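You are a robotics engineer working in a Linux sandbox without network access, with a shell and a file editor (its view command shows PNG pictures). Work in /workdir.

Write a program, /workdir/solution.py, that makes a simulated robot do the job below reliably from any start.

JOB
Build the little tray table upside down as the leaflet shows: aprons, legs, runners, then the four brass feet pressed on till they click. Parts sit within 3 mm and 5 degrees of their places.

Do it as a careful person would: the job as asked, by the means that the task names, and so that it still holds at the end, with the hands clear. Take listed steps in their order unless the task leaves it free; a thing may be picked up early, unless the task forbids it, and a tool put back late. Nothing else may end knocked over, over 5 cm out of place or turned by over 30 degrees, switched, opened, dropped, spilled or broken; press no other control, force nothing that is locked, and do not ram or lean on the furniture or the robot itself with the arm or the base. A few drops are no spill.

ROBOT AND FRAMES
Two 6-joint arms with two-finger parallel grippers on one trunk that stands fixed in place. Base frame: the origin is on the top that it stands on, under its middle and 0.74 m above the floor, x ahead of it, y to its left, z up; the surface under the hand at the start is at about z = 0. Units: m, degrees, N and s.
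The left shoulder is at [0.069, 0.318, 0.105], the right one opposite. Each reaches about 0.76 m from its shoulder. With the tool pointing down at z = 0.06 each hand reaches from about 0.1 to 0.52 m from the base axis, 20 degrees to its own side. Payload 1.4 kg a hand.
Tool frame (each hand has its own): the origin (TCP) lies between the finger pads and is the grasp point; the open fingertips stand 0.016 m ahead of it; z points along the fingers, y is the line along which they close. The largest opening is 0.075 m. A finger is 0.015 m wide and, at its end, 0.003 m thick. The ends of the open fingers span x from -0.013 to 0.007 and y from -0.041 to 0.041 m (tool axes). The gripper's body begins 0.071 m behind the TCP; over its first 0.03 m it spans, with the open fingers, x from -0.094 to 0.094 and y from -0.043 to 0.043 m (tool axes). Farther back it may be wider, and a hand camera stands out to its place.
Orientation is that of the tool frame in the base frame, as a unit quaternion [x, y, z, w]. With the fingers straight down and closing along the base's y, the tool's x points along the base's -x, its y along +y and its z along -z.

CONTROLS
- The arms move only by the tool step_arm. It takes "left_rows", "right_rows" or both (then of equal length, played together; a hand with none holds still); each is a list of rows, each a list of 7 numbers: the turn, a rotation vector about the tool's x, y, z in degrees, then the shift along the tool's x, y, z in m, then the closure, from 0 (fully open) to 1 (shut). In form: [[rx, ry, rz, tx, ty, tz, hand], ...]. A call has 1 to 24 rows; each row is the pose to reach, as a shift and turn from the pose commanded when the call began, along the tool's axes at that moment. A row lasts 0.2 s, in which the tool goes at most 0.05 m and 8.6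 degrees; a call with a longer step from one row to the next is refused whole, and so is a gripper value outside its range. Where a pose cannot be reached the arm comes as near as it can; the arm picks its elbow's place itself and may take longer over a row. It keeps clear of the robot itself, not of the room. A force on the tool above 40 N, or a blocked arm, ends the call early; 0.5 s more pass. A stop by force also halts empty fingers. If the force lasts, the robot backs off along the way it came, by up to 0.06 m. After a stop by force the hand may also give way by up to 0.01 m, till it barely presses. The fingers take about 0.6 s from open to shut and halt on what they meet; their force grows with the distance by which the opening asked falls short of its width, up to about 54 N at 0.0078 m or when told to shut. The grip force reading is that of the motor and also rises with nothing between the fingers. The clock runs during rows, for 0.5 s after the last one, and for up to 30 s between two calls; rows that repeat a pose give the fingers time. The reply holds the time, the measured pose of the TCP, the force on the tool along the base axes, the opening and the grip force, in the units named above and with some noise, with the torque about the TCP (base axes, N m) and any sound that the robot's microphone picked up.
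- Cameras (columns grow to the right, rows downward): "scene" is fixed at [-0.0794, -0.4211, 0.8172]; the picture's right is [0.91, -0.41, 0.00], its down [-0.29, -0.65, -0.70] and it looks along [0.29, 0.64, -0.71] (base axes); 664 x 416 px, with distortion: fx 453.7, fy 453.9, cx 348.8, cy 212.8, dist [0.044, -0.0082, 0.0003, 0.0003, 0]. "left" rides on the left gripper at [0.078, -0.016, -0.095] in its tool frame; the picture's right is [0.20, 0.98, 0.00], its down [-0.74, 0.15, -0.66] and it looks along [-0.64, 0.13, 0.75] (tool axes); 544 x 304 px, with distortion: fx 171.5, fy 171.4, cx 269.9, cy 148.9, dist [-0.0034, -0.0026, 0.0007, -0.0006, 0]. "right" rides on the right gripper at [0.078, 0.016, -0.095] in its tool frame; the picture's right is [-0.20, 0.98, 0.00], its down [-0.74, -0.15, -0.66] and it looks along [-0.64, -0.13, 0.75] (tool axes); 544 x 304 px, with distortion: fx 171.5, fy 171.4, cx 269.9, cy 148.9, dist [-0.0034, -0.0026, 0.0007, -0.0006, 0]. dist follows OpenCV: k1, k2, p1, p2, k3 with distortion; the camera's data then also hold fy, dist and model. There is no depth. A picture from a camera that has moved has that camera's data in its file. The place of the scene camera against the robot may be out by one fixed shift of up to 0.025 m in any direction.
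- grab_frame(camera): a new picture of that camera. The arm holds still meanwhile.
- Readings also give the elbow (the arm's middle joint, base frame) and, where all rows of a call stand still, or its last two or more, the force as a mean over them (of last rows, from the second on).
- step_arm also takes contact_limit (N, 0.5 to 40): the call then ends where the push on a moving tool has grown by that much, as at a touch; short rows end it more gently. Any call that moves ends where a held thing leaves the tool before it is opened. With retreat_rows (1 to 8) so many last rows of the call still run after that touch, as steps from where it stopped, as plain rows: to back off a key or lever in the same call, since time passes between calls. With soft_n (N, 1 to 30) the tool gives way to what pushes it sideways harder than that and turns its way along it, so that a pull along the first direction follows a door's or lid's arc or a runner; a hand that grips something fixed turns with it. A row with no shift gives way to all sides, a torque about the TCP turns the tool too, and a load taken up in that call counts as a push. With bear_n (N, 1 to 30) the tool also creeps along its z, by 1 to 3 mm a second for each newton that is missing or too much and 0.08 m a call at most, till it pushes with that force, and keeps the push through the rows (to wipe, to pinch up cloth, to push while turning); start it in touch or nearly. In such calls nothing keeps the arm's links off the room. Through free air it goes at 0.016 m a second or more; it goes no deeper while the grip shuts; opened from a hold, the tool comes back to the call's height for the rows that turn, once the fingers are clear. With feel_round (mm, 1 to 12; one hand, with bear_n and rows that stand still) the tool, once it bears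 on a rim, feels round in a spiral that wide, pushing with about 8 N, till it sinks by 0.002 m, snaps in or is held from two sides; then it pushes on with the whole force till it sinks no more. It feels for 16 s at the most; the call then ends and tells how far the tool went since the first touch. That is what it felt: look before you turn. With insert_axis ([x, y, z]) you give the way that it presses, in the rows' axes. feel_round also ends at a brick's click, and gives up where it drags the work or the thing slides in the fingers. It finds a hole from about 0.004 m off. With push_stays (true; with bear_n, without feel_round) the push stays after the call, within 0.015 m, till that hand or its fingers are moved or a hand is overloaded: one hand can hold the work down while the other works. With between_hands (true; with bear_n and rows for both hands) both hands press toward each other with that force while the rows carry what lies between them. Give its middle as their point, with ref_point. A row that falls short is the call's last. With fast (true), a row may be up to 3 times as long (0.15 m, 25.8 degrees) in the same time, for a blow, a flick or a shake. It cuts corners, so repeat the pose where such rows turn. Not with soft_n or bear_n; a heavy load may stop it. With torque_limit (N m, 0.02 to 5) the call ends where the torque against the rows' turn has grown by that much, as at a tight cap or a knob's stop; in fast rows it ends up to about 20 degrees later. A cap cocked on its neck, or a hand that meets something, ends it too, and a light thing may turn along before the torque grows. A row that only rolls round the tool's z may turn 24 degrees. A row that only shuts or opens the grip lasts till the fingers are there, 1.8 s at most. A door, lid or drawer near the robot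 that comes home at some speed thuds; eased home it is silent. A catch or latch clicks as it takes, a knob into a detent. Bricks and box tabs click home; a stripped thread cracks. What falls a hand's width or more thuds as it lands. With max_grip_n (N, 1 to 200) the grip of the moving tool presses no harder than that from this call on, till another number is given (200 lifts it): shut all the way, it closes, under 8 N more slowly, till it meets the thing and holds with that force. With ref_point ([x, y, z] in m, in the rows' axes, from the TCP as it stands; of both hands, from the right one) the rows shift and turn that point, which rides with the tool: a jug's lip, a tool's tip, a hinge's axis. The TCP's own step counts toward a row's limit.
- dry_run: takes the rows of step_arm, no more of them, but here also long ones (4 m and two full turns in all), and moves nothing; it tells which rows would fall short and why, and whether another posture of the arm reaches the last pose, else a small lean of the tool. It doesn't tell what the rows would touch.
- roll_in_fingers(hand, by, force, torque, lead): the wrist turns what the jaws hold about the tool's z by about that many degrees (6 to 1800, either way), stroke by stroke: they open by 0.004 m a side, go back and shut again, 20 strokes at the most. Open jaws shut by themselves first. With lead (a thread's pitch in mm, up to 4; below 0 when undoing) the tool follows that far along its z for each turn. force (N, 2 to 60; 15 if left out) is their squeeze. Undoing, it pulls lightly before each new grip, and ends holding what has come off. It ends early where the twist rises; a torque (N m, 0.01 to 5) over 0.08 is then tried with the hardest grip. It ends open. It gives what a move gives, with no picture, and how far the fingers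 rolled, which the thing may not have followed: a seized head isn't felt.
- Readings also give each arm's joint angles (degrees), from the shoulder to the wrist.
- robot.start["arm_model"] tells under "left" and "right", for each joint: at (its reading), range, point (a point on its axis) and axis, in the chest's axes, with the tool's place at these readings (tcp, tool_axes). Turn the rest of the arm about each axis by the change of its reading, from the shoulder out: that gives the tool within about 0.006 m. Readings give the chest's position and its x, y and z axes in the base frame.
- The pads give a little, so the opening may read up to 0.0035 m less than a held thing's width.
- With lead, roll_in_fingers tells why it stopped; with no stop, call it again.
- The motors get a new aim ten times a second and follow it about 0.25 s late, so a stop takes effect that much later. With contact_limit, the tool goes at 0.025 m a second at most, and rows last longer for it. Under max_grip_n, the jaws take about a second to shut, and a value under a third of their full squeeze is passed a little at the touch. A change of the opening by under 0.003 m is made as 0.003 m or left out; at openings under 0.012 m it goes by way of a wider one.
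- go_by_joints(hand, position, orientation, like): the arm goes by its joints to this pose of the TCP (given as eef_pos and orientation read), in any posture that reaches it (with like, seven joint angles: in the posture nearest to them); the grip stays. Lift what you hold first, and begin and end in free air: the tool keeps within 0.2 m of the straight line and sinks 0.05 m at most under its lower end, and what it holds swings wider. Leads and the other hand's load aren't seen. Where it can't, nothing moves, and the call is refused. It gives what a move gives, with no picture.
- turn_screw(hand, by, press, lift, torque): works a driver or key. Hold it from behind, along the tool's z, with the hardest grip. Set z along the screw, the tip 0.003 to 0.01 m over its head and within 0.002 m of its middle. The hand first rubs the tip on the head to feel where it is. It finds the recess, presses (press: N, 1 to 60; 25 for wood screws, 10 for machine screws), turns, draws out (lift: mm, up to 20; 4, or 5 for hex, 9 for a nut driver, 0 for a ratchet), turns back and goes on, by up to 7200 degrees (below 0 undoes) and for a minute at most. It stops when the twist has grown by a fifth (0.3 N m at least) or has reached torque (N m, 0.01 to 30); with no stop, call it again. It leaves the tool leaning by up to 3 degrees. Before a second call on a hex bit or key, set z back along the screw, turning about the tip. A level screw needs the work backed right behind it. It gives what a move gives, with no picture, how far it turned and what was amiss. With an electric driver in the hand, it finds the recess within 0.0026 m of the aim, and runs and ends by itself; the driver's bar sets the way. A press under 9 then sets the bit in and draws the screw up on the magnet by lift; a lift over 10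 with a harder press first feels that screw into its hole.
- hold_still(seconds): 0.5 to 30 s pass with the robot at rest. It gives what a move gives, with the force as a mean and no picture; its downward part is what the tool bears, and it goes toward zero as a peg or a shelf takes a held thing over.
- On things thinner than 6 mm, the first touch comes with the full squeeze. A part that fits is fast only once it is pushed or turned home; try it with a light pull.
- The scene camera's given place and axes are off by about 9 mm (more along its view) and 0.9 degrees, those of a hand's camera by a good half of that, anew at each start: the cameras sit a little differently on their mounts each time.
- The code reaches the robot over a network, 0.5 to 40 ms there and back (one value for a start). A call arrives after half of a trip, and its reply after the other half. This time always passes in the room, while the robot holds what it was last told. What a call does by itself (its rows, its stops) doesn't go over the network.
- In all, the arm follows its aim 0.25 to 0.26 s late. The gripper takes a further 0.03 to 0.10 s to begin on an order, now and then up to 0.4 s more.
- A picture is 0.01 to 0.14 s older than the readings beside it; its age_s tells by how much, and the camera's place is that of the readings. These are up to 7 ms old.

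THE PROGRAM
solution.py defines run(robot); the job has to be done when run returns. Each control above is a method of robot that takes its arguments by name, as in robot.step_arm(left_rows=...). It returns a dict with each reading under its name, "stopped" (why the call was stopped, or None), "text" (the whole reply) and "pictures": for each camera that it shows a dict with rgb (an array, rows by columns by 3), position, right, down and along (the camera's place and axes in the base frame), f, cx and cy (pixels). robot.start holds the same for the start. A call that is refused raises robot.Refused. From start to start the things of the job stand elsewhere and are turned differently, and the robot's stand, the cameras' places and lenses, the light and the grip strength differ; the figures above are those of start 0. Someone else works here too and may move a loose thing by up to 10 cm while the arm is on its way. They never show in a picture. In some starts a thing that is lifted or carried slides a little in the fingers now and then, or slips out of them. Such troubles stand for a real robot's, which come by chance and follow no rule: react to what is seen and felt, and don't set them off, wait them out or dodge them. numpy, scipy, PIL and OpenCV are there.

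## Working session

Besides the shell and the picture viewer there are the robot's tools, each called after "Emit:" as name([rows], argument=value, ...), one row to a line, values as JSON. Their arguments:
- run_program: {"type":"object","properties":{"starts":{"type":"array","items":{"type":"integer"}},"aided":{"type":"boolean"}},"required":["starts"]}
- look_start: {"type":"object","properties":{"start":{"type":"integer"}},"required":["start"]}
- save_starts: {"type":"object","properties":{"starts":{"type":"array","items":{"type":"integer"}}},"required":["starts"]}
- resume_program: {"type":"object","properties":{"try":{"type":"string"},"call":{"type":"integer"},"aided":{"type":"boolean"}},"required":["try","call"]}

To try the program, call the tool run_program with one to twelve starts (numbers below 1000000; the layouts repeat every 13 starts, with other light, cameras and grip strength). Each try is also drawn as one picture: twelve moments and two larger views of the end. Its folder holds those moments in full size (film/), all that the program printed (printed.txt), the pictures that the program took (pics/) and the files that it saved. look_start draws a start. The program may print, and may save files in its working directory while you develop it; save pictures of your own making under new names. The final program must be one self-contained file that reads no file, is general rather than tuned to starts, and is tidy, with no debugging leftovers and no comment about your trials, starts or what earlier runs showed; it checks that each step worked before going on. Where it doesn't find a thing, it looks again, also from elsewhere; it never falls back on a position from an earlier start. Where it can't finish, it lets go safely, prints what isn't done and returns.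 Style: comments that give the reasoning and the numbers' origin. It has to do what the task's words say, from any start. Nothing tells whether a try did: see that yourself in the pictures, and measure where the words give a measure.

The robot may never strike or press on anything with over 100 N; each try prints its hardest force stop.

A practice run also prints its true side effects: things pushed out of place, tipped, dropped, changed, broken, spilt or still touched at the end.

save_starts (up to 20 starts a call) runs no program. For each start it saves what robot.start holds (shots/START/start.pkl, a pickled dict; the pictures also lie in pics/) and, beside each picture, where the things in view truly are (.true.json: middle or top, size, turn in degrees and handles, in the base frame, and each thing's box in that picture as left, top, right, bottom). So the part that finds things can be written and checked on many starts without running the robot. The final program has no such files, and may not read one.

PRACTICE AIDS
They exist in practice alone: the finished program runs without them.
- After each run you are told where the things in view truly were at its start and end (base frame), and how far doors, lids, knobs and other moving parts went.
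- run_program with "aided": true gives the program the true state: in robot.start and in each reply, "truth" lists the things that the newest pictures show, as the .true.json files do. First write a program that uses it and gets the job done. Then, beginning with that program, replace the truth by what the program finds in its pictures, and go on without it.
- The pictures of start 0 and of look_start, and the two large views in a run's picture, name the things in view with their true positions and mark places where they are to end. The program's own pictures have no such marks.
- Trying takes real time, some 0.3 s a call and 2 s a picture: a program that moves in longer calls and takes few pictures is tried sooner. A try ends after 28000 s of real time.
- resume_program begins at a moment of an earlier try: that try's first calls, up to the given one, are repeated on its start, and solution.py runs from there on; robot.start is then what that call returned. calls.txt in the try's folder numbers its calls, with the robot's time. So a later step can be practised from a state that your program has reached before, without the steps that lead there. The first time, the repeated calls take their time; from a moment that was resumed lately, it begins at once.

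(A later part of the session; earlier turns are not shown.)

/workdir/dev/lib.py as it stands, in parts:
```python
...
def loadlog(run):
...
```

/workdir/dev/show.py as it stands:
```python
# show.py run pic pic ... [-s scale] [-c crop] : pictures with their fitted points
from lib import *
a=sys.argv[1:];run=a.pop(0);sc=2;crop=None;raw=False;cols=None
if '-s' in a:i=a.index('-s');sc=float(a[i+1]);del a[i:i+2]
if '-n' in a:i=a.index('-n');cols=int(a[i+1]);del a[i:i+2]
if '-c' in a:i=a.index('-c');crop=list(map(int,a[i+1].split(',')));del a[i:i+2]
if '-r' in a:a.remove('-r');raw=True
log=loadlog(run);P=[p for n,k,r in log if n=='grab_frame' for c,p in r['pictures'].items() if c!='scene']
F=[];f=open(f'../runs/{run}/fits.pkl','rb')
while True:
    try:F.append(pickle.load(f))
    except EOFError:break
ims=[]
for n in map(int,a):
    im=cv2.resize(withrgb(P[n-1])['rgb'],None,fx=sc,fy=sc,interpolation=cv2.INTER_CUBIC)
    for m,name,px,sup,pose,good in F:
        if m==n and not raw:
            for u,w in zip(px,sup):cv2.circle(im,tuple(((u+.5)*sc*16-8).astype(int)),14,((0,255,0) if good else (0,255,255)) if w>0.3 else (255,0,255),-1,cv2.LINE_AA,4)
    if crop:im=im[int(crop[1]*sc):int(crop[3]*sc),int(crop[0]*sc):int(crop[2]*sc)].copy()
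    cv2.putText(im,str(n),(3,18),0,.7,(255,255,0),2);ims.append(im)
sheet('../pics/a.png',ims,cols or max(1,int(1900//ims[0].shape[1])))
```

View /workdir/runs/014_start13/film.png

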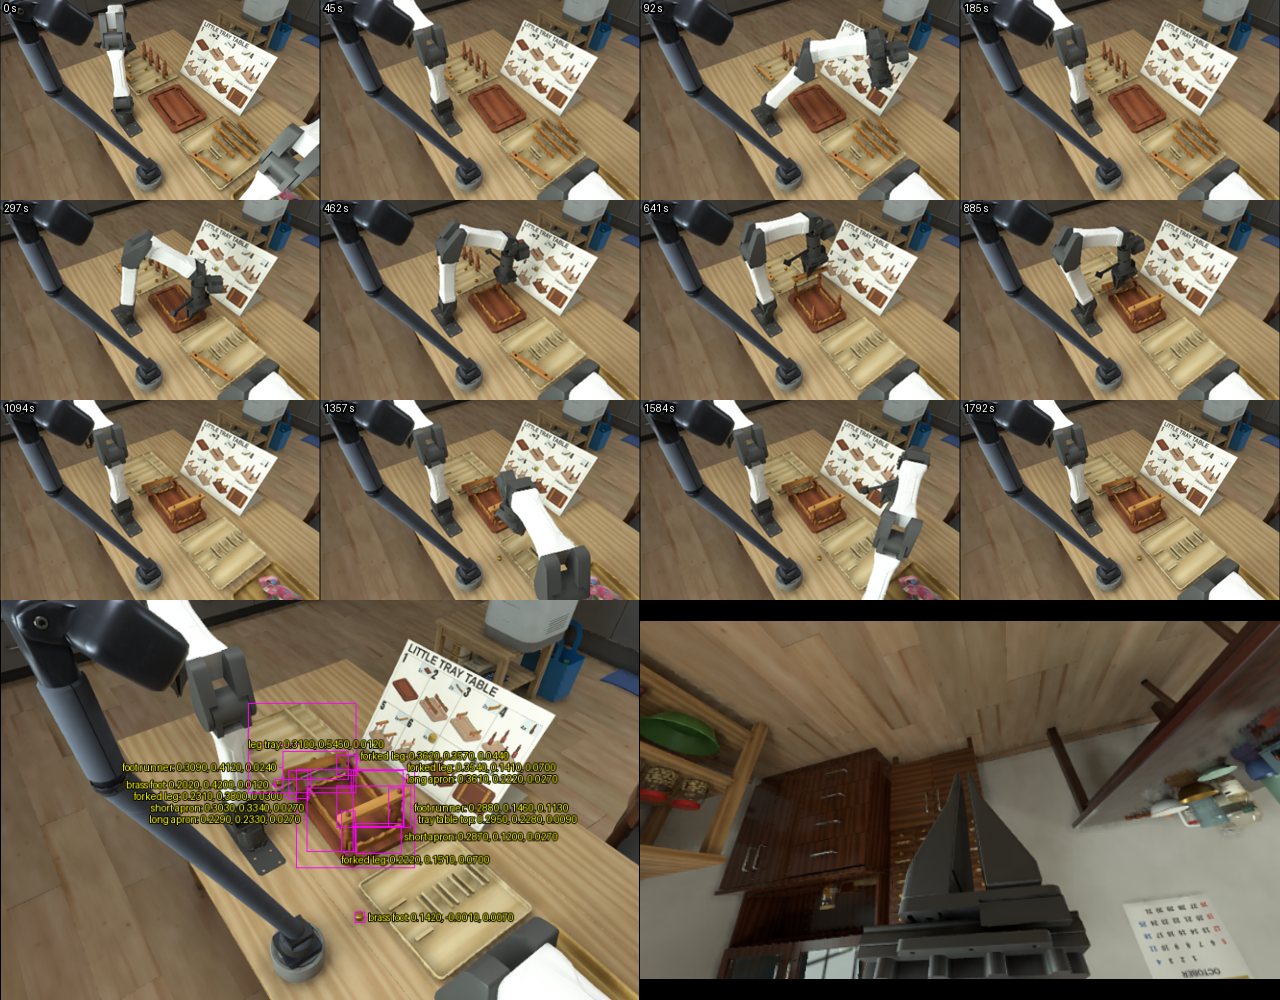

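```bash
cd /workdir; grep -v "^        fit\|^      pic" runs/014_start13/log.txt | cut -c1-220 | grep -v "press\|peg\|lowered\|seen\|down\|found" | tail -32; cat dev/k2.py; cd dev; python k2.py 014_start13 392 432; grep -n "" ../runs/014_start13/log.txt | sed -n '/ 415  760/,/ 431  790/p' | cut -c1-200 | head -60
```

```text
 356  658.2 MOVE runner left  [206.01 593.1   12.84] [-82.   0. 107.] True 2.97 [  0.    -5.     0.    17.39   0.   -18.46]
 359  661.9 check runner 177 0.6144557301911587 True 0.87 3726.0
 362  667.9 check runner 188 0.5943410408447364 True 0.87 5646.0
 364  672.1 at part [-0.13  0.84 -0.11]
 367  675.1 MOVE runner left held [204.71 592.24  48.34] [-82.   0. 107.] True 0.15641392700419418 [  0.05  -4.94  -0.16  16.58  -0.18 -18.15]
 380  699.8 check runner 144 0.638705833932736 True 0.75 4093.0
 380  699.8 released [ 0.08 -0.26  0.1   0.47 -1.07 -0.49] True
 380  699.8 MOVE foot left  [254.94 633.23   6.18] [ 82.  66. 119.] True 1.29 [ -3.93  -3.93 -89.94  -0.    -1.39 -18.96]
 384  707.6 check foot 44 0.71 True 0.5235441187808388 474.0
 387  713.6 check foot 44 0.82 True 0.5393061268610585 593.0
 389  717.9 at part [ 0.35 -0.19  0.83]
 392  720.7 MOVE foot left held [255.43 632.26  40.45] [ 82. -66. 119.] True 0.6952801630157217 [ -6.41  -6.42 -89.73   0.06  -2.45 -19.3 ]
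 401  738.1  !! step_arm snap None
 404  741.4 MOVE foot left  [322.41 563.15   4.91] [ 82.  66. 119.] True 1.64 [ -0.65  -4.97 -14.99   1.35  -0.36 -18.96]
 407  747.3 check foot 44 0.83 True 0.49389685882381135 488.0
 410  753.2 check foot 44 0.77 True 0.5625545234437201 627.0
 412  757.5 at part [ 0.4471 -0.4398  0.6667]
 415  760.4 MOVE foot left held [322.94 561.67  40.15] [ 82.  66. 119.] True 0.76 [ -0.63  -5.06 -14.69   1.14  -0.38 -19.28]
 531  972.5 SETBACK a foot won't go in
 600 1098.8 stock cpu 40 [('to', 'N'), ('ru', 'T'), ('lo', 'T'), ('lo', 'T'), ('sh', 'T'), ('sh', 'T'), ('fo', 'T'), ('fo', 'A'), ('le', 'T'), ('le', 'T'), ('le', 'T'), ('ba', 'N'), ('le', 'N'), ('fo', 'N'), ('fo', 'N')]
 600 1098.8 MOVE leg left held [ 57.2  595.63 231.79] [140.   0.   0.] False 4.56 [ -0.03  -0.61 -14.64   5.03  -1.64 -22.32]
 604 1137.8 put [-0.19 -0.35 -0.12  0.11 -0.46  8.59]
 605 1142.0 put [ 0.04 -0.24  0.04 -1.49  1.23 -2.43]
 608 1146.2 SETBACK no leg is in sight
 680 1288.6 stock cpu 48 [('to', 'N'), ('ru', 'T'), ('lo', 'T'), ('lo', 'T'), ('sh', 'T'), ('sh', 'T'), ('fo', 'T'), ('le', 'T'), ('le', 'T'), ('ba', 'N'), ('le', 'N'), ('fo', 'N'), ('fo', 'N'), ('fo', 'N')]
 680 1288.6 SETBACK no leg is in sight
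 750 1444.2 stock cpu 46 [('to', 'N'), ('ru', 'T'), ('lo', 'T'), ('lo', 'T'), ('sh', 'T'), ('sh', 'T'), ('fo', 'T'), ('le', 'T'), ('le', 'T'), ('ba', 'N'), ('le', 'N'), ('ru', 'N'), ('fo', 'N'), ('fo', 'N'), ('fo', 'N')]
 750 1444.2 SETBACK no leg is in sight
 821 1605.5 stock cpu 47 [('to', 'N'), ('ru', 'T'), ('lo', 'T'), ('lo', 'T'), ('sh', 'T'), ('sh', 'T'), ('fo', 'T'), ('le', 'T'), ('le', 'T'), ('ba', 'N'), ('le', 'N'), ('fo', 'N'), ('fo', 'N'), ('fo', 'N')]
 821 1605.5 SETBACK no leg is in sight
 891 1762.0 stock cpu 45 [('to', 'N'), ('ru', 'T'), ('lo', 'T'), ('lo', 'T'), ('sh', 'T'), ('sh', 'T'), ('fo', 'T'), ('le', 'T'), ('le', 'T'), ('ba', 'N'), ('le', 'N'), ('ru', 'N'), ('fo', 'N'), ('fo', 'N'), ('fo', 'N')]
 891 1762.0 SETBACK no leg is in sight
from lib import *
log=loadlog(sys.argv[1]);top=None;npic=0
for i,(n,k,r) in enumerate(log):
    T=r.get('truth') or []
    if n!='grab_frame':continue
    npic+=1
    for t in T:
        if t['name']=='tray table top':top=shift(*t['centre'])@turn(Z,t['yaw']*DEG)@shift(z=-.009)
    if int(sys.argv[2])<=i<=int(sys.argv[3]):
        print(i,npic,[(t['name'][:6],(carry(inv(top),np.array([t['centre']]))[0]*1e3).round(1).tolist(),t['tilt']) for t in T if t['name'] in('brass foot',) and t['centre'][2]>.05])
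392 136 []
394 137 [('brass ', [-81.9, 64.1, 159.0], 3)]
396 138 [('brass ', [-83.0, 65.0, 135.0], 3)]
399 139 [('brass ', [-83.0, 65.0, 127.0], 4)]
407 140 [('brass ', [-82.0, 65.1, 126.0], 0)]
410 141 [('brass ', [-82.0, 65.1, 126.0], 0)]
412 142 [('brass ', [-82.0, 65.1, 126.0], 0)]
415 143 [('brass ', [-82.0, 65.1, 126.0], 0)]
417 144 [('brass ', [-82.0, 65.1, 126.0], 0), ('brass ', [-81.5, -66.4, 160.0], 0)]
419 145 [('brass ', [-82.0, 65.1, 126.0], 0), ('brass ', [-79.4, -68.2, 139.0], 2)]
421 146 [('brass ', [-82.0, 65.1, 126.0], 0), ('brass ', [-80.4, -67.3, 140.0], 1)]
424 147 [('brass ', [-82.1, 66.1, 126.0], 0), ('brass ', [-80.4, -68.3, 134.0], 1)]
431 148 [('brass ', [-79.0, 65.4, 135.0], 3), ('brass ', [-80.3, -69.3, 142.0], 24)]
491: 415  760.4 MOVE foot left held [322.94 561.67  40.15] [ 82.  66. 119.] True 0.76 [ -0.63  -5.06 -14.69   1.14  -0.38 -19.28]
492:      pic 144 left w16.8
493:        fit top  122 q0.74 s0.8   [-0.   0.  -0.  -0.2 -0.2  0. ]
494:        fit foot held 17 q0.64 s0.8 MOVED  [ 0.3 -1.3 -0.   1.4  0.4 -2. ]
495:        fit leg  56 q0.46 s0.7   [-0.4 -0.2  0.   0.1  0.3  0.2]
496: 417  764.9 peg [-0.79 -0.47]
497:      pic 145 left w16.8
498:        fit top  127 q0.74 s1.7   [-0.  -0.   0.2  0.6 -0.4 -0. ]
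499:        fit foot held 17 q0.57 s0.4   [ 0.1 -0.3  0.   0.3  0.2 -0.3]
500:        fit leg  40 q0.50 s0.7   [-0.  -0.1 -0.  -0.2  0.  -0. ]
501: 419  769.0 peg [-0.4799 -0.4995]
502: 419  769.0 seen 0 [-0.15  0.32 -0.32  0.58 -1.44 11.43]
503:      pic 146 left w16.8
504:        fit top  127 q0.73 s0.7   [ 0.  -0.   0.   0.  -0.  -0.1]
505:        fit foot held 14 q0.76 s0.4 MOVED  [-0.1  0.4  0.   0.4  0.2 -0.9]
506:        fit leg  42 q0.54 s0.6   [ 0.   0.   0.1 -0.1 -0.2 -0. ]
507: 421  772.6 peg [-0.4044 -0.2763]
508: 421  772.6 seen 0 [-0.    0.26 -0.1   1.05 -0.05 11.07]
509: 422  776.1 lowered [ 0.07  0.01  0.16 -0.37  0.1   5.69]
510: 423  778.6 lowered [ 0.69 -1.57  0.08  1.2   0.23  4.97]
511:      pic 147 left w16.8
512:        fit top  122 q0.73 s1.2   [ 0.   0.  -0.  -0.4  0.  -0.1]
513:        fit foot held 17 q0.69 s0.6   [ 0.   0.   0.   0.6  0.3 -0.9]
514: 424  778.6 down [ 0.67 -1.58  0.26  0.79  0.35  5.28] 5.63
515: 425  780.4 press 10 [ 0.61 -1.26  0.29  1.21  0.85  4.6 ] [-1.9, -0.6, 15.4] False
516: 426  781.9 press 15 [ 0.51 -1.29  0.17  1.72  1.19  4.29] [-1.0, 0.4, 18.7] False
517: 427  783.5 press 20 [ 0.1  -0.    0.26 -1.61 -0.71 -3.58] [-1.4, 0.7, 16.3] False
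518: 428  785.0 press 25 [-0.08  0.54  0.25 -1.59 -0.38 -3.8 ] [0.2, -0.1, 21.0] False
519: 429  786.5 press 30 [-0.42  1.26  0.23 -2.6  -0.35 -6.04] [0.5, -0.2, 24.9] False
520:      pic 148 left w16.6
521:        fit top  127 q0.72 s0.7   [-0.  -0.   0.   0.  -0.1 -0.1]
522:        fit foot held 17 q0.61 s1.2 MOVED  [ 0.9 -3.5  0.   3.8  1.1  0.2]
523:        fit leg  42 q0.19 s0.1  BAD [-0. -0.  0.  0. -0. -0.]
524: 431  790.9 peg [-0.3531 -0.2897]
```

```bash
cd /workdir/dev; python show.py 014_start13 142 143 144 145 146 147 -s 5 -c 200,110,330,220 -n 3; sed -n '/ 404  741/,/ 415  760/p' ../runs/014_start13/log.txt | cut -c1-200
```

```text
 404  741.4 MOVE foot left  [322.41 563.15   4.91] [ 82.  66. 119.] True 1.64 [ -0.65  -4.97 -14.99   1.35  -0.36 -18.96]
      pic 140 left w30.6
        fit foot  44 q0.83 s0.1   [ 0.  -0.1 -0.   0.1  0.   0. ]
 407  747.3 check foot 44 0.83 True 0.49389685882381135 488.0
      pic 141 left w30.6
        fit foot  44 q0.77 s0.7   [-0.  -0.  -0.   0.4 -0.3 -0.4]
 410  753.2 check foot 44 0.77 True 0.5625545234437201 627.0
      pic 142 left w30.6
        fit foot  44 q0.78 s0.7   [-0.  -0.  -0.   0.3  0.3 -0.5]
 412  757.5 at part [ 0.4471 -0.4398  0.6667]
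      pic 143 left w16.8
        fit foot held 17 q0.94 s0.6   [ 0.  -0.  -0.   0.2  0.1  0.1]
 415  760.4 MOVE foot left held [322.94 561.67  40.15] [ 82.  66. 119.] True 0.76 [ -0.63  -5.06 -14.69   1.14  -0.38 -19.28]
```

View /workdir/pics/a.png

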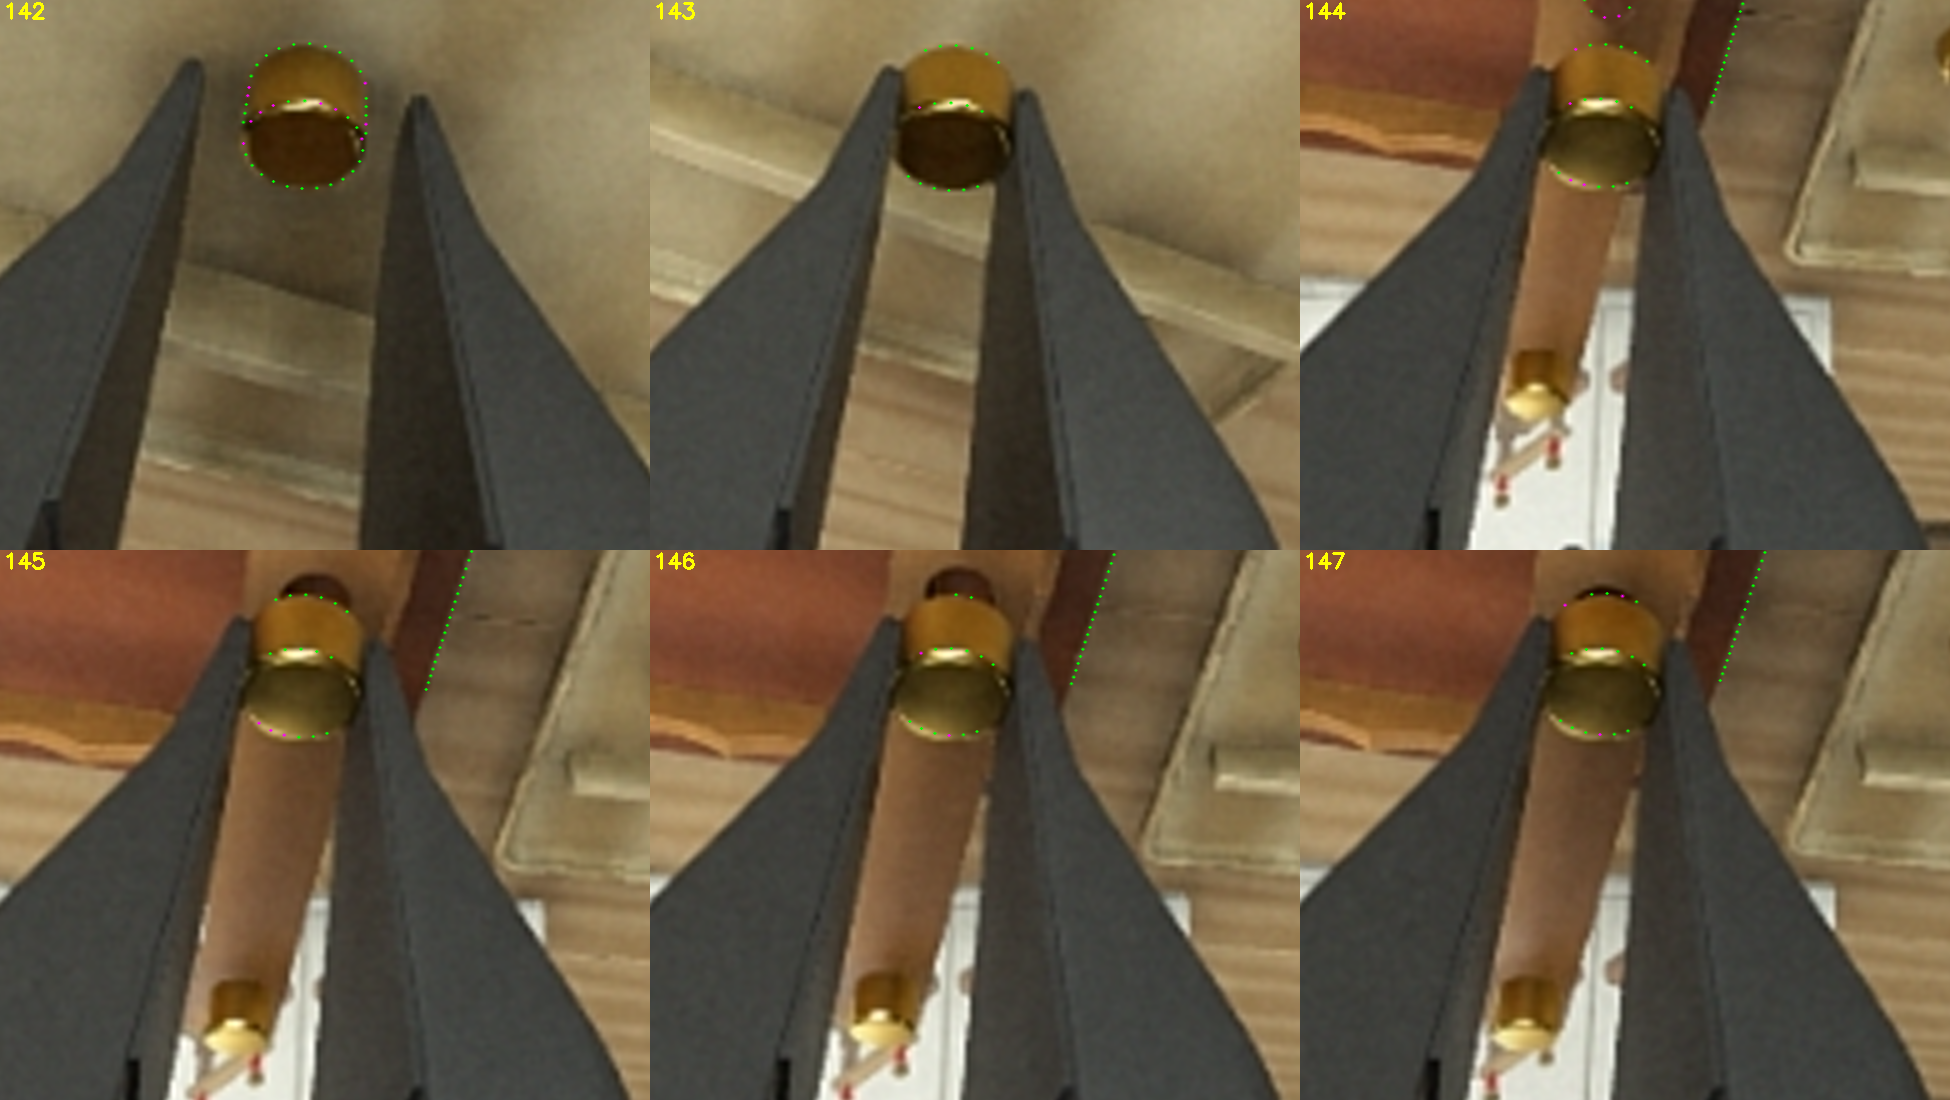

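```bash
cd /workdir; grep -v "^        fit\|^      pic" runs/014_start22/log.txt | cut -c1-200 | sed -n '1,20p;/MOVE foot/,$p'; grep -c MOVED runs/014_start22/log.txt; grep  MOVED runs/014_start*/log.txt | cut -c1-150; cd dev; python - <<'EOF'
from lib import *
log=loadlog('014_start13')
for i,(n,k,r) in enumerate(log):
    if i>880 or 590<i<612:
        print(i,n,r.get('left_joint angles'),r.get('right_joint angles'),r.get('stopped'))
EOF
```

```text
  53   71.9 found top [241.41 284.9   -0.  ] 0.85 0.84 258.02 False
  53   71.9 found basket [ 264. -294.    0.] 1.0 0.6349120703803453 268.67 False
  53   71.9 found leaflet [469.28 229.44   0.01] 0.73 0.5734129184429 233.59 False
  84  154.9 found runner [143.68 -65.48  12.67] 0.6066440942027017 0.77 62.97 False
  84  154.9 found long apron [318.04 -20.66   4.16] 0.6326412621658876 0.6561940092789499 56.71 False
  84  154.9 found short apron [227.76 -17.63   5.31] 0.5947769256588054 0.594481034968623 45.06 False
  84  154.9 found long apron [362.41 -22.27   4.55] 0.5976893361221918 0.6733079004103218 44.35 False
  84  154.9 found short apron [271.97 -19.45   5.37] 0.5538250038840088 0.6218246020219816 39.86 False
  84  154.9 found runner [120.95 610.67  12.57] 0.6724757477347343 0.4626523660528199 33.98 False
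  84  154.9 found leg [310.88 621.71   4.47] 0.6944027994016382 0.7 45.09 False
  84  154.9 found leg [317.76 482.2    5.18] 0.6444262290295735 0.647298800093787 43.25 False
  84  154.9 found leg [314.33 553.08   4.8 ] 0.6293943987840085 0.6568754069444016 39.42 False
  84  154.9 found leg [310.69 692.     3.74] 0.75 0.6474759520298525 37.21 False
  84  154.9 found foot [270.98 566.59   2.96] 0.81 0.33371390334548257 11.64 False
  84  154.9 found foot [273.52 600.21   4.79] 0.8 0.32033824596835325 10.36 False
  84  154.9 found foot [191.73 687.28   4.42] 0.6808319245669756 0.31193513543304957 7.86 False
  84  154.9 found foot [423.51 538.62   0.54] 0.72 0.2818781215497748 7.28 False
  84  154.9 stock cpu 53 [('to', 'N'), ('ba', 'N'), ('le', 'N'), ('ru', 'N'), ('lo', 'N'), ('sh', 'N'), ('lo', 'N'), ('sh', 'N'), ('ru', 'N'), ('fo', 'N'), ('fo', 'N'), ('fo', 'N'), ('fo', 'N'), ('le'
  84  154.9 MOVE long apron left  [317.34 -21.09   4.66] [  0. -66.  11.] True 0.79 [  0.    0.  180.  -42.   -0.  -27.5]
  88  192.0 check long apron 213 0.6549282386582441 True 0.82 2698.0
 354  636.0 MOVE foot left  [191.59 686.95   5.38] [-82. -66. 119.] True 1.88 [ -1.96  -4.74 -44.97   0.99  -0.99 -18.96]
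 357  640.9 check foot 44 0.79 True 0.4548980793411939 378.0
 360  646.8 check foot 44 0.79 True 0.4465723566525753 522.0
 362  650.9 at part [ 0.613   0.3591 -0.0115]
 365  653.3 MOVE foot left held [192.36 685.25  39.48] [-82. -66. 119.] True 0.83 [ -1.93  -4.65 -45.07   0.63  -0.63 -18.98]
 368  659.0 peg [ 1.32 -0.3 ]
 370  662.9 peg [ 1.32 -0.3 ]
 370  662.9 seen 0 [-3.8   3.71 -0.3  -1.11 -1.4  10.7 ]
 372  666.6 peg [ 1.31 -0.3 ]
 372  666.6 seen 0 [-0.07  0.02  0.04 -0.89 -0.45 11.36]
 373  669.9 lowered [ 0.04  0.21 -0.    0.8   0.08  4.6 ]
 374  672.5 lowered [ 0.12 -0.69  0.31  1.51  0.02  1.22]
 375  672.5 down [ 0.09 -0.67  0.27  0.83  0.02  1.41] 1.53
 376  674.1 press 10 [-0.03 -0.19  0.13  0.88 -0.14  0.16] [-0.4, 0.2, 10.2] False
 377  675.6 press 15 [-0.11  0.05  0.02  0.75  0.06 -0.65] [0.4, 0.7, 17.0] False
 378  677.2  !! step_arm snap None
 378  677.2 press 20 [-0.04  0.14  0.03  0.81 -0.56 -1.44] [-0.9, 1.4, 18.2] True
 381  680.7 MOVE foot left  [273.21 599.93   5.76] [ 82. -66. 119.] True 2.0 [ -1.96  -4.74 -44.97   0.99  -0.99 -18.96]
 384  686.4 check foot 44 0.76 True 0.4613194515830592 379.0
 387  692.2 check foot 44 0.78 True 0.4535395113149084 531.0
 389  696.5 at part [ 0.69 -0.07  0.82]
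 392  699.4 MOVE foot left held [273.77 598.72  40.31] [ 82. -66. 119.] True 0.8 [ -1.95  -4.7  -44.76   0.65  -0.59 -19.44]
 394  703.7 peg [0.32 0.8 ]
 396  707.6 peg [0.32 0.81]
 396  707.6 seen 0 [-0.23  0.12 -0.04 -0.54 -0.45 10.68]
 397  710.9 lowered [ 0.18  0.03 -0.13  0.64 -0.19  4.57]
 398  713.4 lowered [ 0.83 -0.43 -0.22  0.42  0.48  1.05]
 399  713.4 down [ 0.86 -0.44 -0.22  0.23  0.6   1.01] 1.21
 400  715.1 press 10 [ 0.49 -0.28 -0.03  0.32  0.71  0.38] [3.0, 0.4, 12.5] False
 401  716.7  !! step_arm snap None
 401  716.7 press 15 [ 0.18 -0.13 -0.16  1.02  0.07 -0.96] [0.6, 0.5, 16.1] True
 404  719.9 MOVE foot left  [271.05 566.68   3.3 ] [-82.  66. 119.] True 2.67 [ -11.77   -4.88 -134.58   -1.96   -1.96  -19.3 ]
 407  725.1 check foot 45 0.0012701511848978487 False 0.0 378.0
 407  725.1 SETBACK a foot isn't where it was
 448  779.3 found basket [ 264. -294.    0.] 1.0 0.6214817849535282 310.93 True
 448  779.3 found leaflet [469.13 228.9    0.87] 0.5197362820838958 0.5811700378555636 214.65 True
 479  857.3 found foot [201.74 503.13   3.55] 0.78 0.38277183129237247 11.63 False
 479  857.3 found foot [423.57 539.59  -0.58] 0.74 0.2732531912396602 9.25 True
 479  857.3 stock cpu 19 [('to', 'N'), ('ru', 'T'), ('lo', 'T'), ('sh', 'T'), ('lo', 'T'), ('sh', 'T'), ('ru', 'T'), ('fo', 'T'), ('fo', 'T'), ('le', 'T'), ('le', 'T'), ('le', 'T'), ('le', 'T'), ('ba'
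 479  857.3 MOVE foot left  [201.71 503.18   3.61] [ 82.  66. 119.] True 2.62 [  2.62  -9.77  29.92   2.41   1.39 -19.3 ]
 482  868.5 check foot 45 0.8 True 0.5175739460854075 397.0
 485  874.5 check foot 44 0.91 True 0.5184596047472598 535.0
 487  878.7 at part [-0.35  0.02 -1.13]
 490  881.4 MOVE foot left held [204.28 502.82  42.02] [-82.  66. 119.] True 1.7 [  2.59  -9.7   29.82   2.62   1.5  -17.77]
 492  886.0 peg [-0.1476  0.161 ]
 494  890.1 peg [-0.1389  0.1649]
 494  890.1 seen 0 [ 0.22  0.07 -0.17 -0.53  0.48 10.79]
 495  893.5 lowered [-0.07  0.03 -0.09  0.02  0.05  4.37]
 496  896.1 lowered [-1.2  -0.65 -0.25  0.71 -1.12  1.31]
 497  896.1 down [ 0.01  1.54 -0.22 -0.32 -0.15  1.24] 1.49
 498  897.8 press 10 [-0.32  0.08  0.06 -0.51  0.84  0.44] [0.5, -0.7, 12.9] False
 499  899.4 press 15 [-0.1   0.21 -0.04 -0.38  0.56 -1.18] [-2.4, -0.9, 15.3] False
 500  900.9 press 20 [-0.08  0.2  -0.15 -0.39  0.92 -1.48] [-0.8, -0.3, 20.7] False
 501  902.5 press 25 [ 0.44  0.44 -0.24 -1.61  1.56 -2.53] [-0.3, 2.0, 23.2] False
 502  904.1  !! step_arm snap None
 502  904.1 press 30 [ 1.06  0.61 -0.3  -2.14  3.98 -4.07] [-1.3, 1.7, 26.4] True
 505  907.7 MOVE foot left  [423.54 539.67  -0.59] [ 82.  66. 119.] True 3.29 [ -7.85  -7.85 -89.75  -0.    -2.78 -19.3 ]
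 508  912.8 check foot 45 0.79 True 0.4134217761811756 419.0
 511  918.6 check foot 44 0.6951454654848154 True 0.4142418722504551 514.0
 513  922.7 at part [-0.48 -0.28 -0.95]
 516  925.4 MOVE foot left held [423.89 539.14  34.66] [ 82.  66. 119.] True 1.35 [ -7.76  -7.76 -89.81  -0.04  -3.55 -18.69]
 518  928.6 peg [-0.2419 -0.0835]
 520  932.6 peg [-0.2162 -0.0766]
 520  932.6 seen 0 [-0.22  0.01 -0.16 -1.02 -1.19 10.81]
 522  936.2 peg [-0.2001 -0.0763]
 522  936.2 seen 0 [ 0.99  0.06  0.14  0.21  1.39 10.06]
 524  939.9 peg [-0.2012 -0.073 ]
 524  939.9 seen 0 [-0.17 -0.21 -0.21 -0.72 -0.97 11.6 ]
 525  943.3 lowered [ 0.33  0.2   0.07 -0.75  1.55  6.02]
 526  945.8 lowered [ 2.24  0.91  0.29 -1.31  4.77  5.53]
 527  945.8 down [ 2.24  0.9   0.34 -1.93  4.54  5.97] 6.46
 529  949.5 peg [-0.1813 -0.0737]
 529  949.5 seen 1 [ 0.09  0.08 -0.08 -0.45 -0.92 12.17]
 530  953.0 lowered [ 0.22  0.33  0.19 -0.16  0.57  6.15]
 531  955.5 lowered [ 1.79  0.84  0.04 -0.84  3.83  5.5 ]
 532  955.5 down [ 1.88  0.8   0.16 -1.36  3.77  5.92] 6.34
 534  959.2 peg [-0.1668 -0.0745]
 534  959.2 seen 2 [ 0.01 -0.07 -0.1  -0.07 -0.2  11.85]
 535  962.7 lowered [ 0.19  0.19  0.54 -0.37  0.66  6.14]
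 536  965.2 lowered [ 2.03  0.82  0.08 -1.3   3.34  5.67]
 537  965.2 down [ 2.06  0.8   0.1  -1.64  3.23  5.79] 6.24
 539  968.9 peg [-0.1539 -0.0753]
 539  968.9 seen 3 [-0.09  0.04  0.01  0.03 -0.73 11.59]
 540  972.4 lowered [ 0.3   0.28  0.32 -1.14  0.97  6.36]
 541  974.9 lowered [ 2.24  1.16  0.08 -2.54  4.52  5.16]
 542  974.9 down [ 2.31  1.22  0.24 -3.38  4.48  5.73] 6.29
 544  978.7 peg [-0.1421 -0.0755]
 544  978.7 seen 4 [ 0.09  0.17 -0.17  0.19 -0.25 12.18]
 545  982.1 lowered [0.32 0.09 0.16 0.29 0.88 6.08]
 546  984.6 lowered [ 1.91  0.94  0.04 -1.03  3.53  5.48]
 547  984.6 down [ 1.99  0.91  0.18 -1.49  3.22  5.82] 6.27
 549  988.4 peg [-0.1359 -0.0776]
 549  988.4 seen 5 [ 0.07  0.09 -0.   -0.7  -0.49 12.31]
 550  991.8 lowered [0.46 0.19 0.51 0.47 1.32 6.41]
 551  994.3 lowered [ 1.82  0.7   0.02 -1.04  3.1   5.38]
 552  994.3 down [ 1.75  0.58  0.04 -1.4   2.99  5.35] 5.72
 553  996.0 press 10 [ 1.46  0.35  0.12 -0.3   2.54  4.55] [-1.3, -1.0, 16.5] False
 554  997.6 press 15 [ 1.24  0.23  0.11 -0.06  2.49  4.41] [-1.6, -0.7, 19.4] False
 555  999.1 press 20 [0.91 0.11 0.09 1.07 1.63 2.85] [-0.4, -0.6, 23.9] False
 556 1000.6 press 25 [ 0.79 -0.01  0.19  0.59  1.16  2.51] [-1.0, -1.0, 28.8] False
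 557 1002.2 press 30 [ 0.45  0.12 -0.15  0.27  0.92  2.31] [-1.0, -1.7, 31.8] False
 559 1006.5 peg [-0.1265 -0.078 ]
 559 1006.5 seen 6 [-0.13 -0.03 -0.03 -0.46 -0.95 11.78]
 560 1010.1 lowered [-0.04  0.12  0.42 -0.03  0.03  4.74]
 561 1012.7 lowered [ 1.14  0.45  0.   -0.12  2.1  -1.34]
 562 1012.7 down [ 1.14  0.4   0.13 -0.74  1.6  -1.15] -0.91
 563 1014.4 press 10 [ 0.36  0.11  0.15 -0.45  1.87 -2.  ] [-0.2, -0.5, 9.9] False
 564 1016.0 press 15 [ 0.25  0.11  0.03 -0.23  2.17 -2.4 ] [0.5, 0.0, 13.8] False
 565 1017.6  !! step_arm snap None
 565 1017.6 press 20 [-0.42 -0.26  0.21  0.25  1.07 -4.33] [0.1, -0.3, 14.5] True
6
runs/014_start13/log.txt:        fit leg held 81 q0.70 s0.9 MOVED  [-0.   1.5  0.  -3.7 -0.1 -0.6]
runs/014_start13/log.txt:        fit leg held 67 q0.54 s0.8 MOVED  [-0.1 -1.6 -0.1  2.5 -0.2 -0.6]
runs/014_start13/log.txt:        fit foot held 17 q0.86 s0.8 MOVED  [-3.2  0.  -0.   0.1 -0.5  0.1]
runs/014_start13/log.txt:        fit foot held 17 q0.64 s0.8 MOVED  [ 0.3 -1.3 -0.   1.4  0.4 -2. ]
runs/014_start13/log.txt:        fit foot held 14 q0.76 s0.4 MOVED  [-0.1  0.4  0.   0.4  0.2 -0.9]
runs/014_start13/log.txt:        fit foot held 17 q0.61 s1.2 MOVED  [ 0.9 -3.5  0.   3.8  1.1  0.2]
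runs/014_start13/log.txt:        fit leg  24 q0.18 s2.0 MOVED BAD [-1.4  0.3 -0.1  0.3  1.3  0. ]
runs/014_start22/log.txt:        fit short apron held 83 q0.54 s0.9 MOVED  [ 0.1  1.9  0.  -0.4  0.  -2.3]
runs/014_start22/log.txt:        fit foot held 16 q0.70 s1.4 MOVED  [-3.7  3.7 -0.  -0.4 -0.4 -0.2]
runs/014_start22/log.txt:        fit foot held 14 q0.65 s0.3 MOVED  [-0.1 -0.2  0.   0.5 -0.3  0.7]
runs/014_start22/log.txt:        fit foot held 15 q0.75 s0.8 MOVED  [ 1.8  3.2 -0.  -0.8  0.4  0.7]
runs/014_start22/log.txt:        fit foot held 15 q0.85 s0.6 MOVED  [ 1.2  2.1 -0.  -0.9  0.5 -0. ]
runs/014_start22/log.txt:        fit foot held 15 q0.61 s0.5 MOVED  [ 1.   0.   0.  -0.   1.  -1.2]
591 grab_frame None None None
592 step_arm [-89.6, -4.4, 0.0, 79.4, 80.4, 90.0, 0.5] [4.2, 38.7, 0.0, 39.4, 84.5, 85.8, 47.5] None
593 step_arm [-89.6, -4.4, 0.0, 79.4, 80.4, 90.0, 0.5] [-1.2, 38.5, 0.0, 40.0, 83.9, 82.1, 84.7] None
594 grab_frame None None None
595 step_arm [-89.6, -4.4, 0.0, 79.4, 80.4, 90.0, 0.5] [-26.2, 38.2, 0.0, 40.4, 83.8, 97.9, -84.9] None
596 grab_frame None None None
597 step_arm [-89.6, -4.4, 0.0, 79.4, 80.4, 90.0, 0.5] [-45.8, 38.7, 0.0, 39.2, 84.3, 85.5, 47.2] None
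598 step_arm [-89.6, -4.4, 0.0, 79.4, 80.4, 90.0, 0.5] [-51.2, 39.0, 0.0, 38.5, 84.7, 82.2, 84.6] None
599 grab_frame None None None
600 step_arm [-89.6, -4.4, 0.0, 79.4, 80.4, 90.0, 0.5] [-89.7, -4.5, 0.0, 79.7, 80.3, 89.8, 0.5] None
601 step_arm [44.3, 2.0, 0.0, 89.3, 69.6, 83.3, 4.3] [-89.9, -4.7, 0.0, 79.8, 80.2, 89.9, 0.3] None
602 step_arm [74.3, 17.4, 0.0, 97.6, 63.8, 87.5, 1.0] [-89.9, -4.7, 0.0, 79.8, 80.2, 89.9, 0.3] None
603 grab_frame None None None
604 step_arm [74.3, 19.5, 0.0, 103.0, 56.4, 87.5, 1.0] [-89.9, -4.7, 0.0, 79.8, 80.2, 89.9, 0.3] None
605 step_arm [74.2, 20.3, 0.0, 104.7, 54.0, 87.8, 1.0] [-89.9, -4.7, 0.0, 79.9, 80.2, 89.9, 0.3] None
606 step_arm [74.2, 20.3, 0.0, 104.7, 54.0, 87.8, 1.0] [-89.9, -4.7, 0.0, 79.9, 80.2, 89.9, 0.3] None
607 step_arm [74.1, 20.3, 0.0, 104.7, 54.0, 87.8, 1.0] [-89.9, -4.7, 0.0, 79.9, 80.2, 89.9, 0.3] None
608 step_arm [73.9, 16.8, 0.0, 94.7, 68.0, 87.8, 0.7] [-89.9, -4.7, 0.0, 79.9, 80.2, 89.9, 0.3] None
609 step_arm [73.7, 16.1, 0.0, 84.3, 79.2, 87.8, 0.4] [-89.9, -4.7, 0.0, 79.9, 80.2, 89.9, 0.3] None
610 step_arm [73.7, 16.2, 0.0, 84.2, 79.2, 87.8, 0.4] [-89.9, -4.7, 0.0, 79.9, 80.2, 89.9, 0.3] None
611 step_arm [-17.1, -9.2, 0.0, 94.7, 63.9, 97.3, 60.4] [-89.9, -4.7, 0.0, 79.9, 80.1, 89.9, 0.3] None
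881 step_arm [-89.6, -4.4, 0.0, 79.4, 80.4, 89.9, 0.3] [10.0, 38.5, 0.0, 40.6, 84.0, 97.8, -84.9] None
882 grab_frame None None None
883 step_arm [-89.7, -4.4, 0.0, 79.4, 80.4, 89.9, 0.3] [-9.5, 38.4, 0.0, 40.5, 83.9, 85.7, 47.3] None
884 step_arm [-89.7, -4.4, 0.0, 79.4, 80.4, 89.9, 0.3] [-15.1, 38.6, 0.0, 40.6, 84.0, 82.1, 84.9] None
885 grab_frame None None None
886 step_arm [-89.7, -4.4, 0.0, 79.4, 80.4, 89.9, 0.3] [-39.9, 38.7, 0.0, 39.5, 84.5, 97.9, -84.7] None
887 grab_frame None None None
888 step_arm [-89.7, -4.5, 0.0, 79.4, 80.3, 89.9, 0.3] [-59.5, 38.5, 0.0, 39.5, 84.1, 85.7, 47.6] None
889 step_arm [-89.7, -4.5, 0.0, 79.4, 80.3, 89.9, 0.3] [-64.9, 38.4, 0.0, 39.6, 83.8, 82.2, 84.7] None
890 grab_frame None None None
891 step_arm [-89.7, -4.5, 0.0, 79.4, 80.3, 89.9, 0.3] [-89.5, -5.0, 0.0, 80.2, 79.9, 90.1, 0.5] None
892 grab_frame None None None
```

```bash
cd /workdir; grep -n -B12 -A12 "short apron held.*MOVED" runs/014_start22/log.txt | cut -c1-170; sed -n '/ 217  413/,/ 254  478/p' runs/014_start13/log.txt | cut -c1-150 | grep -v "fit top"; cat dev/k3.py dev/k4.py
```

```text
135- 172  323.1 check short apron 166 0.5954742350061966 True 0.74 2079.0
136-      pic 61 left w16.2
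137-        fit short apron  120 q0.58 s0.3   [ 0.   0.   0.   0.1 -0.2 -0. ]
138- 175  329.1 check short apron 120 0.5799339749803433 True 0.82 1381.0
139-      pic 62 left w16.2
140-        fit short apron  117 q0.53 s1.8   [-0.   0.   0.1 -0.3 -0.4  0.3]
141- 177  333.4 at part [-0.2342 -0.6801 -0.0229]
142-      pic 63 left w7.3
143-        fit short apron held 87 q0.55 s1.5   [-0.1 -0.  -0.2  0.5 -0.1 -0.1]
144- 180  336.6 MOVE short apron left held [272.88 -19.91  42.89] [108.   0.  11.] True 0.96 [ -7.56   0.15 179.71   1.48   0.03 -27.86]
145-      pic 64 left w7.3
146-        fit top  109 q0.87 s1.5   [-0.1 -0.  -0.1 -0.2 -0.3  0. ]
147:        fit short apron held 83 q0.54 s0.9 MOVED  [ 0.1  1.9  0.  -0.4  0.  -2.3]
148-      pic 65 left w7.3
149-        fit top  79 q0.86 s1.0   [ 0.   0.   0.   0.   0.3 -0. ]
150-        fit short apron held 83 q0.61 s0.3   [-0.  -0.1  0.  -0.  -0.1 -0.4]
151- 185  347.3 seen 0 [ 0.13 -0.11 -0.19  0.65  0.02  9.43]
152- 186  350.6 lowered [-0.19  0.17  0.11  0.27  0.46  1.92]
153- 187  353.0 lowered [-0.41  0.29 -0.02 -0.84  0.99 -1.03]
154-      pic 66 left w7.3
155-        fit top  74 q0.87 s1.6   [ 0.   0.  -0.1 -0.5  0.2 -0.1]
156-        fit short apron held 54 q0.61 s0.4   [ 0.  -0.1  0.  -0.1 -0.1 -0.5]
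157- 188  353.0 down [-0.45  0.35  0.08 -0.62 -0.06 -1.21] -0.83
158-      pic 67 left w16.2
159-        fit top  164 q0.86 s0.8   [ 0.  -0.  -0.   0.2  0.2 -0. ]
 217  413.9 at part [-0.4391  0.2377 -0.4067]
      pic 75 left w17.5
        fit leg held 82 q0.71 s1.7   [-0.2  0.1 -0.2 -0.7 -0.3  0.1]
 220  416.4 MOVE leg left held [372.71 444.34  41.7 ] [ 82. -66.  11.] True 0.05711277921161619 [ -8.07   0.25 179.81  -0.27   0.11 -72.99]
      pic 76 left w17.5
        fit leg held 81 q0.70 s0.9 MOVED  [-0.   1.5  0.  -3.7 -0.1 -0.6]
      pic 77 left w17.5
        fit leg held 80 q0.55 s0.4   [ 0.  -0.2 -0.  -0.   0.  -0.3]
 225  426.1 seen 0 [ 0.14 -0.09  0.21  0.55  1.02 34.5 ]
      pic 78 left w17.5
        fit leg held 80 q0.58 s0.4   [ 0.  -0.2 -0.   0.   0.  -0.2]
 227  429.6 seen 0 [ 0.33 -0.06 -0.11  0.28  0.46 34.12]
 228  433.0 lowered [-0.09 -0.01 -0.2  -0.99 -1.7  27.24]
 229  436.9 lowered [-0.89 -0.21 -0.24 -0.23 -1.78  5.61]
      pic 79 left w17.5
        fit leg held 63 q0.57 s0.5   [-0.   0.  -0.   0.  -0.1  0.1]
 230  436.9 down [-0.71 -0.26 -0.32 -0.07 -0.96  5.88] 6.07
      pic 80 left w17.5
        fit leg held 70 q0.48 s0.7   [-0.  -0.2 -0.   0.1 -0.1 -0.1]
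 232  440.7 seen 1 [-0.11 -0.02  0.24  1.1  -0.4  10.34]
      pic 81 left w17.5
        fit leg held 69 q0.45 s0.5   [-0.  -0.1 -0.   0.1 -0.  -0.1]
 234  444.4 seen 1 [ 0.05 -0.03  0.06 -0.63 -0.45  9.65]
 235  447.8 lowered [-0.4  -0.04 -0.22 -0.52 -1.73  6.06]
      pic 82 left w17.5
        fit leg held 63 q0.51 s0.6   [-0.  -0.1 -0.   0.  -0.1 -0.1]
 236  447.8 down [-0.3  -0.17  0.02  0.41 -0.71  6.37] 6.46
      pic 83 left w17.5
        fit leg held 69 q0.53 s0.5   [-0.  -0.1 -0.   0.2 -0.   0.1]
 238  451.5 seen 2 [ 0.13  0.   -0.35  0.15  0.73 10.11]
 239  454.9 lowered [-0.05 -0.23 -0.19  0.45 -0.08  5.84]
      pic 84 left w17.5
        fit leg held 64 q0.46 s0.4   [ 0.  -0.1 -0.   0.3  0.   0. ]
 240  454.9 down [ 0.09 -0.33  2.93  1.17 -0.03  6.18] 6.26
      pic 85 left w17.5
        fit leg held 67 q0.54 s0.8 MOVED  [-0.1 -1.6 -0.1  2.5 -0.2 -0.6]
 242  458.9 seen 3 [-0.5  -1.58  1.05  2.99 -1.52  9.48]
      pic 86 left w17.5
        fit leg held 70 q0.52 s0.4   [ 0.  -0.1 -0.1 -0.1 -0.  -0.2]
 244  462.4 seen 3 [-0.46 -0.04  0.87  0.88 -1.65 11.14]
      pic 87 left w17.5
        fit leg held 71 q0.49 s0.7   [-0.  -0.1 -0.1 -0.2 -0.1 -0.3]
 246  465.9 seen 3 [-0.47 -0.16  0.75  0.94 -1.66 11.24]
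 247  469.3 lowered [-0.26  0.02  0.15 -0.07 -1.45  1.53]
 248  471.7 lowered [-0.25  0.04 -0.3  -0.08 -1.1  -1.58]
      pic 88 left w17.5
        fit leg held 58 q0.60 s0.8   [ 0.1  0.3  0.  -0.1  0.1  0.3]
 249  471.7 down [-0.13 -0.09 -0.38 -0.01 -0.15 -1.22] -1.18
      pic 89 left w29.6
        fit leg  107 q0.28 s0.9  BAD [ 0.1  0.6 -0.1 -0.7  0.3  0.7]
 254  478.1 check leg 107 0.2834283428765665 False 0.87 1142.0
from lib import *
A=[];T=[];LAG=[]
for run in RUNS('013'):
    log=loadlog(run);aim={};st=log[0][2];mount={s:inv(read(st,s))@camera_pose(st['pictures'][s]) for s in SIDES};lastq={}
    for n,k,r in log:
        if n=='go_by_joints':
            P=shift(*k['position']);P[:3,:3]=Rotation.from_quat(k['orientation']).as_matrix();aim[k['hand']]=P
        if n=='step_arm':
            for s in SIDES:
                if s+'_rows' in k and s in aim:
                    aim[s]=aim[s]@delta(np.array(k[s+'_rows'][-1][:6])*np.repeat([DEG,1],3))
                    B=arm_base(s);q=solve(B,read(r,s));qa=solve(B,aim[s]);F=chain(B,q);p=F[-1][:3,3]
                    f=np.array(r[s+'_ft_force']);t=np.array(r[s+'_ft_torque'])+np.cross(p,f)
                    A.append(q-qa);T.append(joint_twists(F).T@np.r_[t,f]);lastq[s]=q
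                    if r['stopped']:del aim[s]
        if n=='grab_frame' and k['camera'] in lastq:
            s=k['camera'];qc=solve(arm_base(s),camera_pose(r['pictures'][s])@inv(mount[s]))
            LAG.append(np.r_[(qc-lastq[s])/DEG,twist(inv(chain(arm_base(s),lastq[s])[-1])@chain(arm_base(s),qc)[-1])*SC])
A=np.array(A);T=np.array(T);print(len(A))
for j in range(6):
    m=np.abs(A[:,j])<8*DEG
    big=m&(np.abs(A[:,j])>1.5*np.std(A[m,j]))
    print(j,'kp',(A[big,j]@T[big,j]/(A[big,j]@A[big,j])).round(1),'corr',np.corrcoef(A[m,j],T[m,j])[0,1].round(2),'mean',(A[m,j].mean()/DEG).round(3),'sd',(A[m,j].std()/DEG).round(2))
L=np.array(LAG);print(L.mean(0),L.std(0))
from lib import *
for run in ['013_start13']:
    log=loadlog(run);st=log[0][2];mount={s:inv(read(st,s))@camera_pose(st['pictures'][s]) for s in SIDES};c=0
    for i,(n,k,r) in enumerate(log[:-2]):
        if n=='grab_frame' and k['camera']!='scene' and log[i+1][0]=='step_arm' and log[i-1][0]=='step_arm':
            s=k['camera'];R=log[i+1][1].get(s+'_rows')
            if R and len(R)==1 and np.abs(R[0][:6]).max()<1e-5:
                B=arm_base(s);a=solve(B,read(log[i-1][2],s));b=solve(B,camera_pose(r['pictures'][s])@inv(mount[s]));d=solve(B,read(log[i+1][2],s))
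                print(i,s,'cam-before',((b-a)/DEG).round(2),'after-before',((d-a)/DEG).round(2),(a/DEG).round(), log[i-1][2]['clock'],log[i+1][2]['clock']);c+=1
    print([k for k in r], [k for k in log[52][2]])
    # idle arm over time
    s='right'
    for i in range(44,80,3):
        if s+'_eef_pos' in log[i][2]:print(i,log[i][2]['clock'],log[i][2][s+'_eef_pos'],log[i][2][s+'_joint angles'])
```

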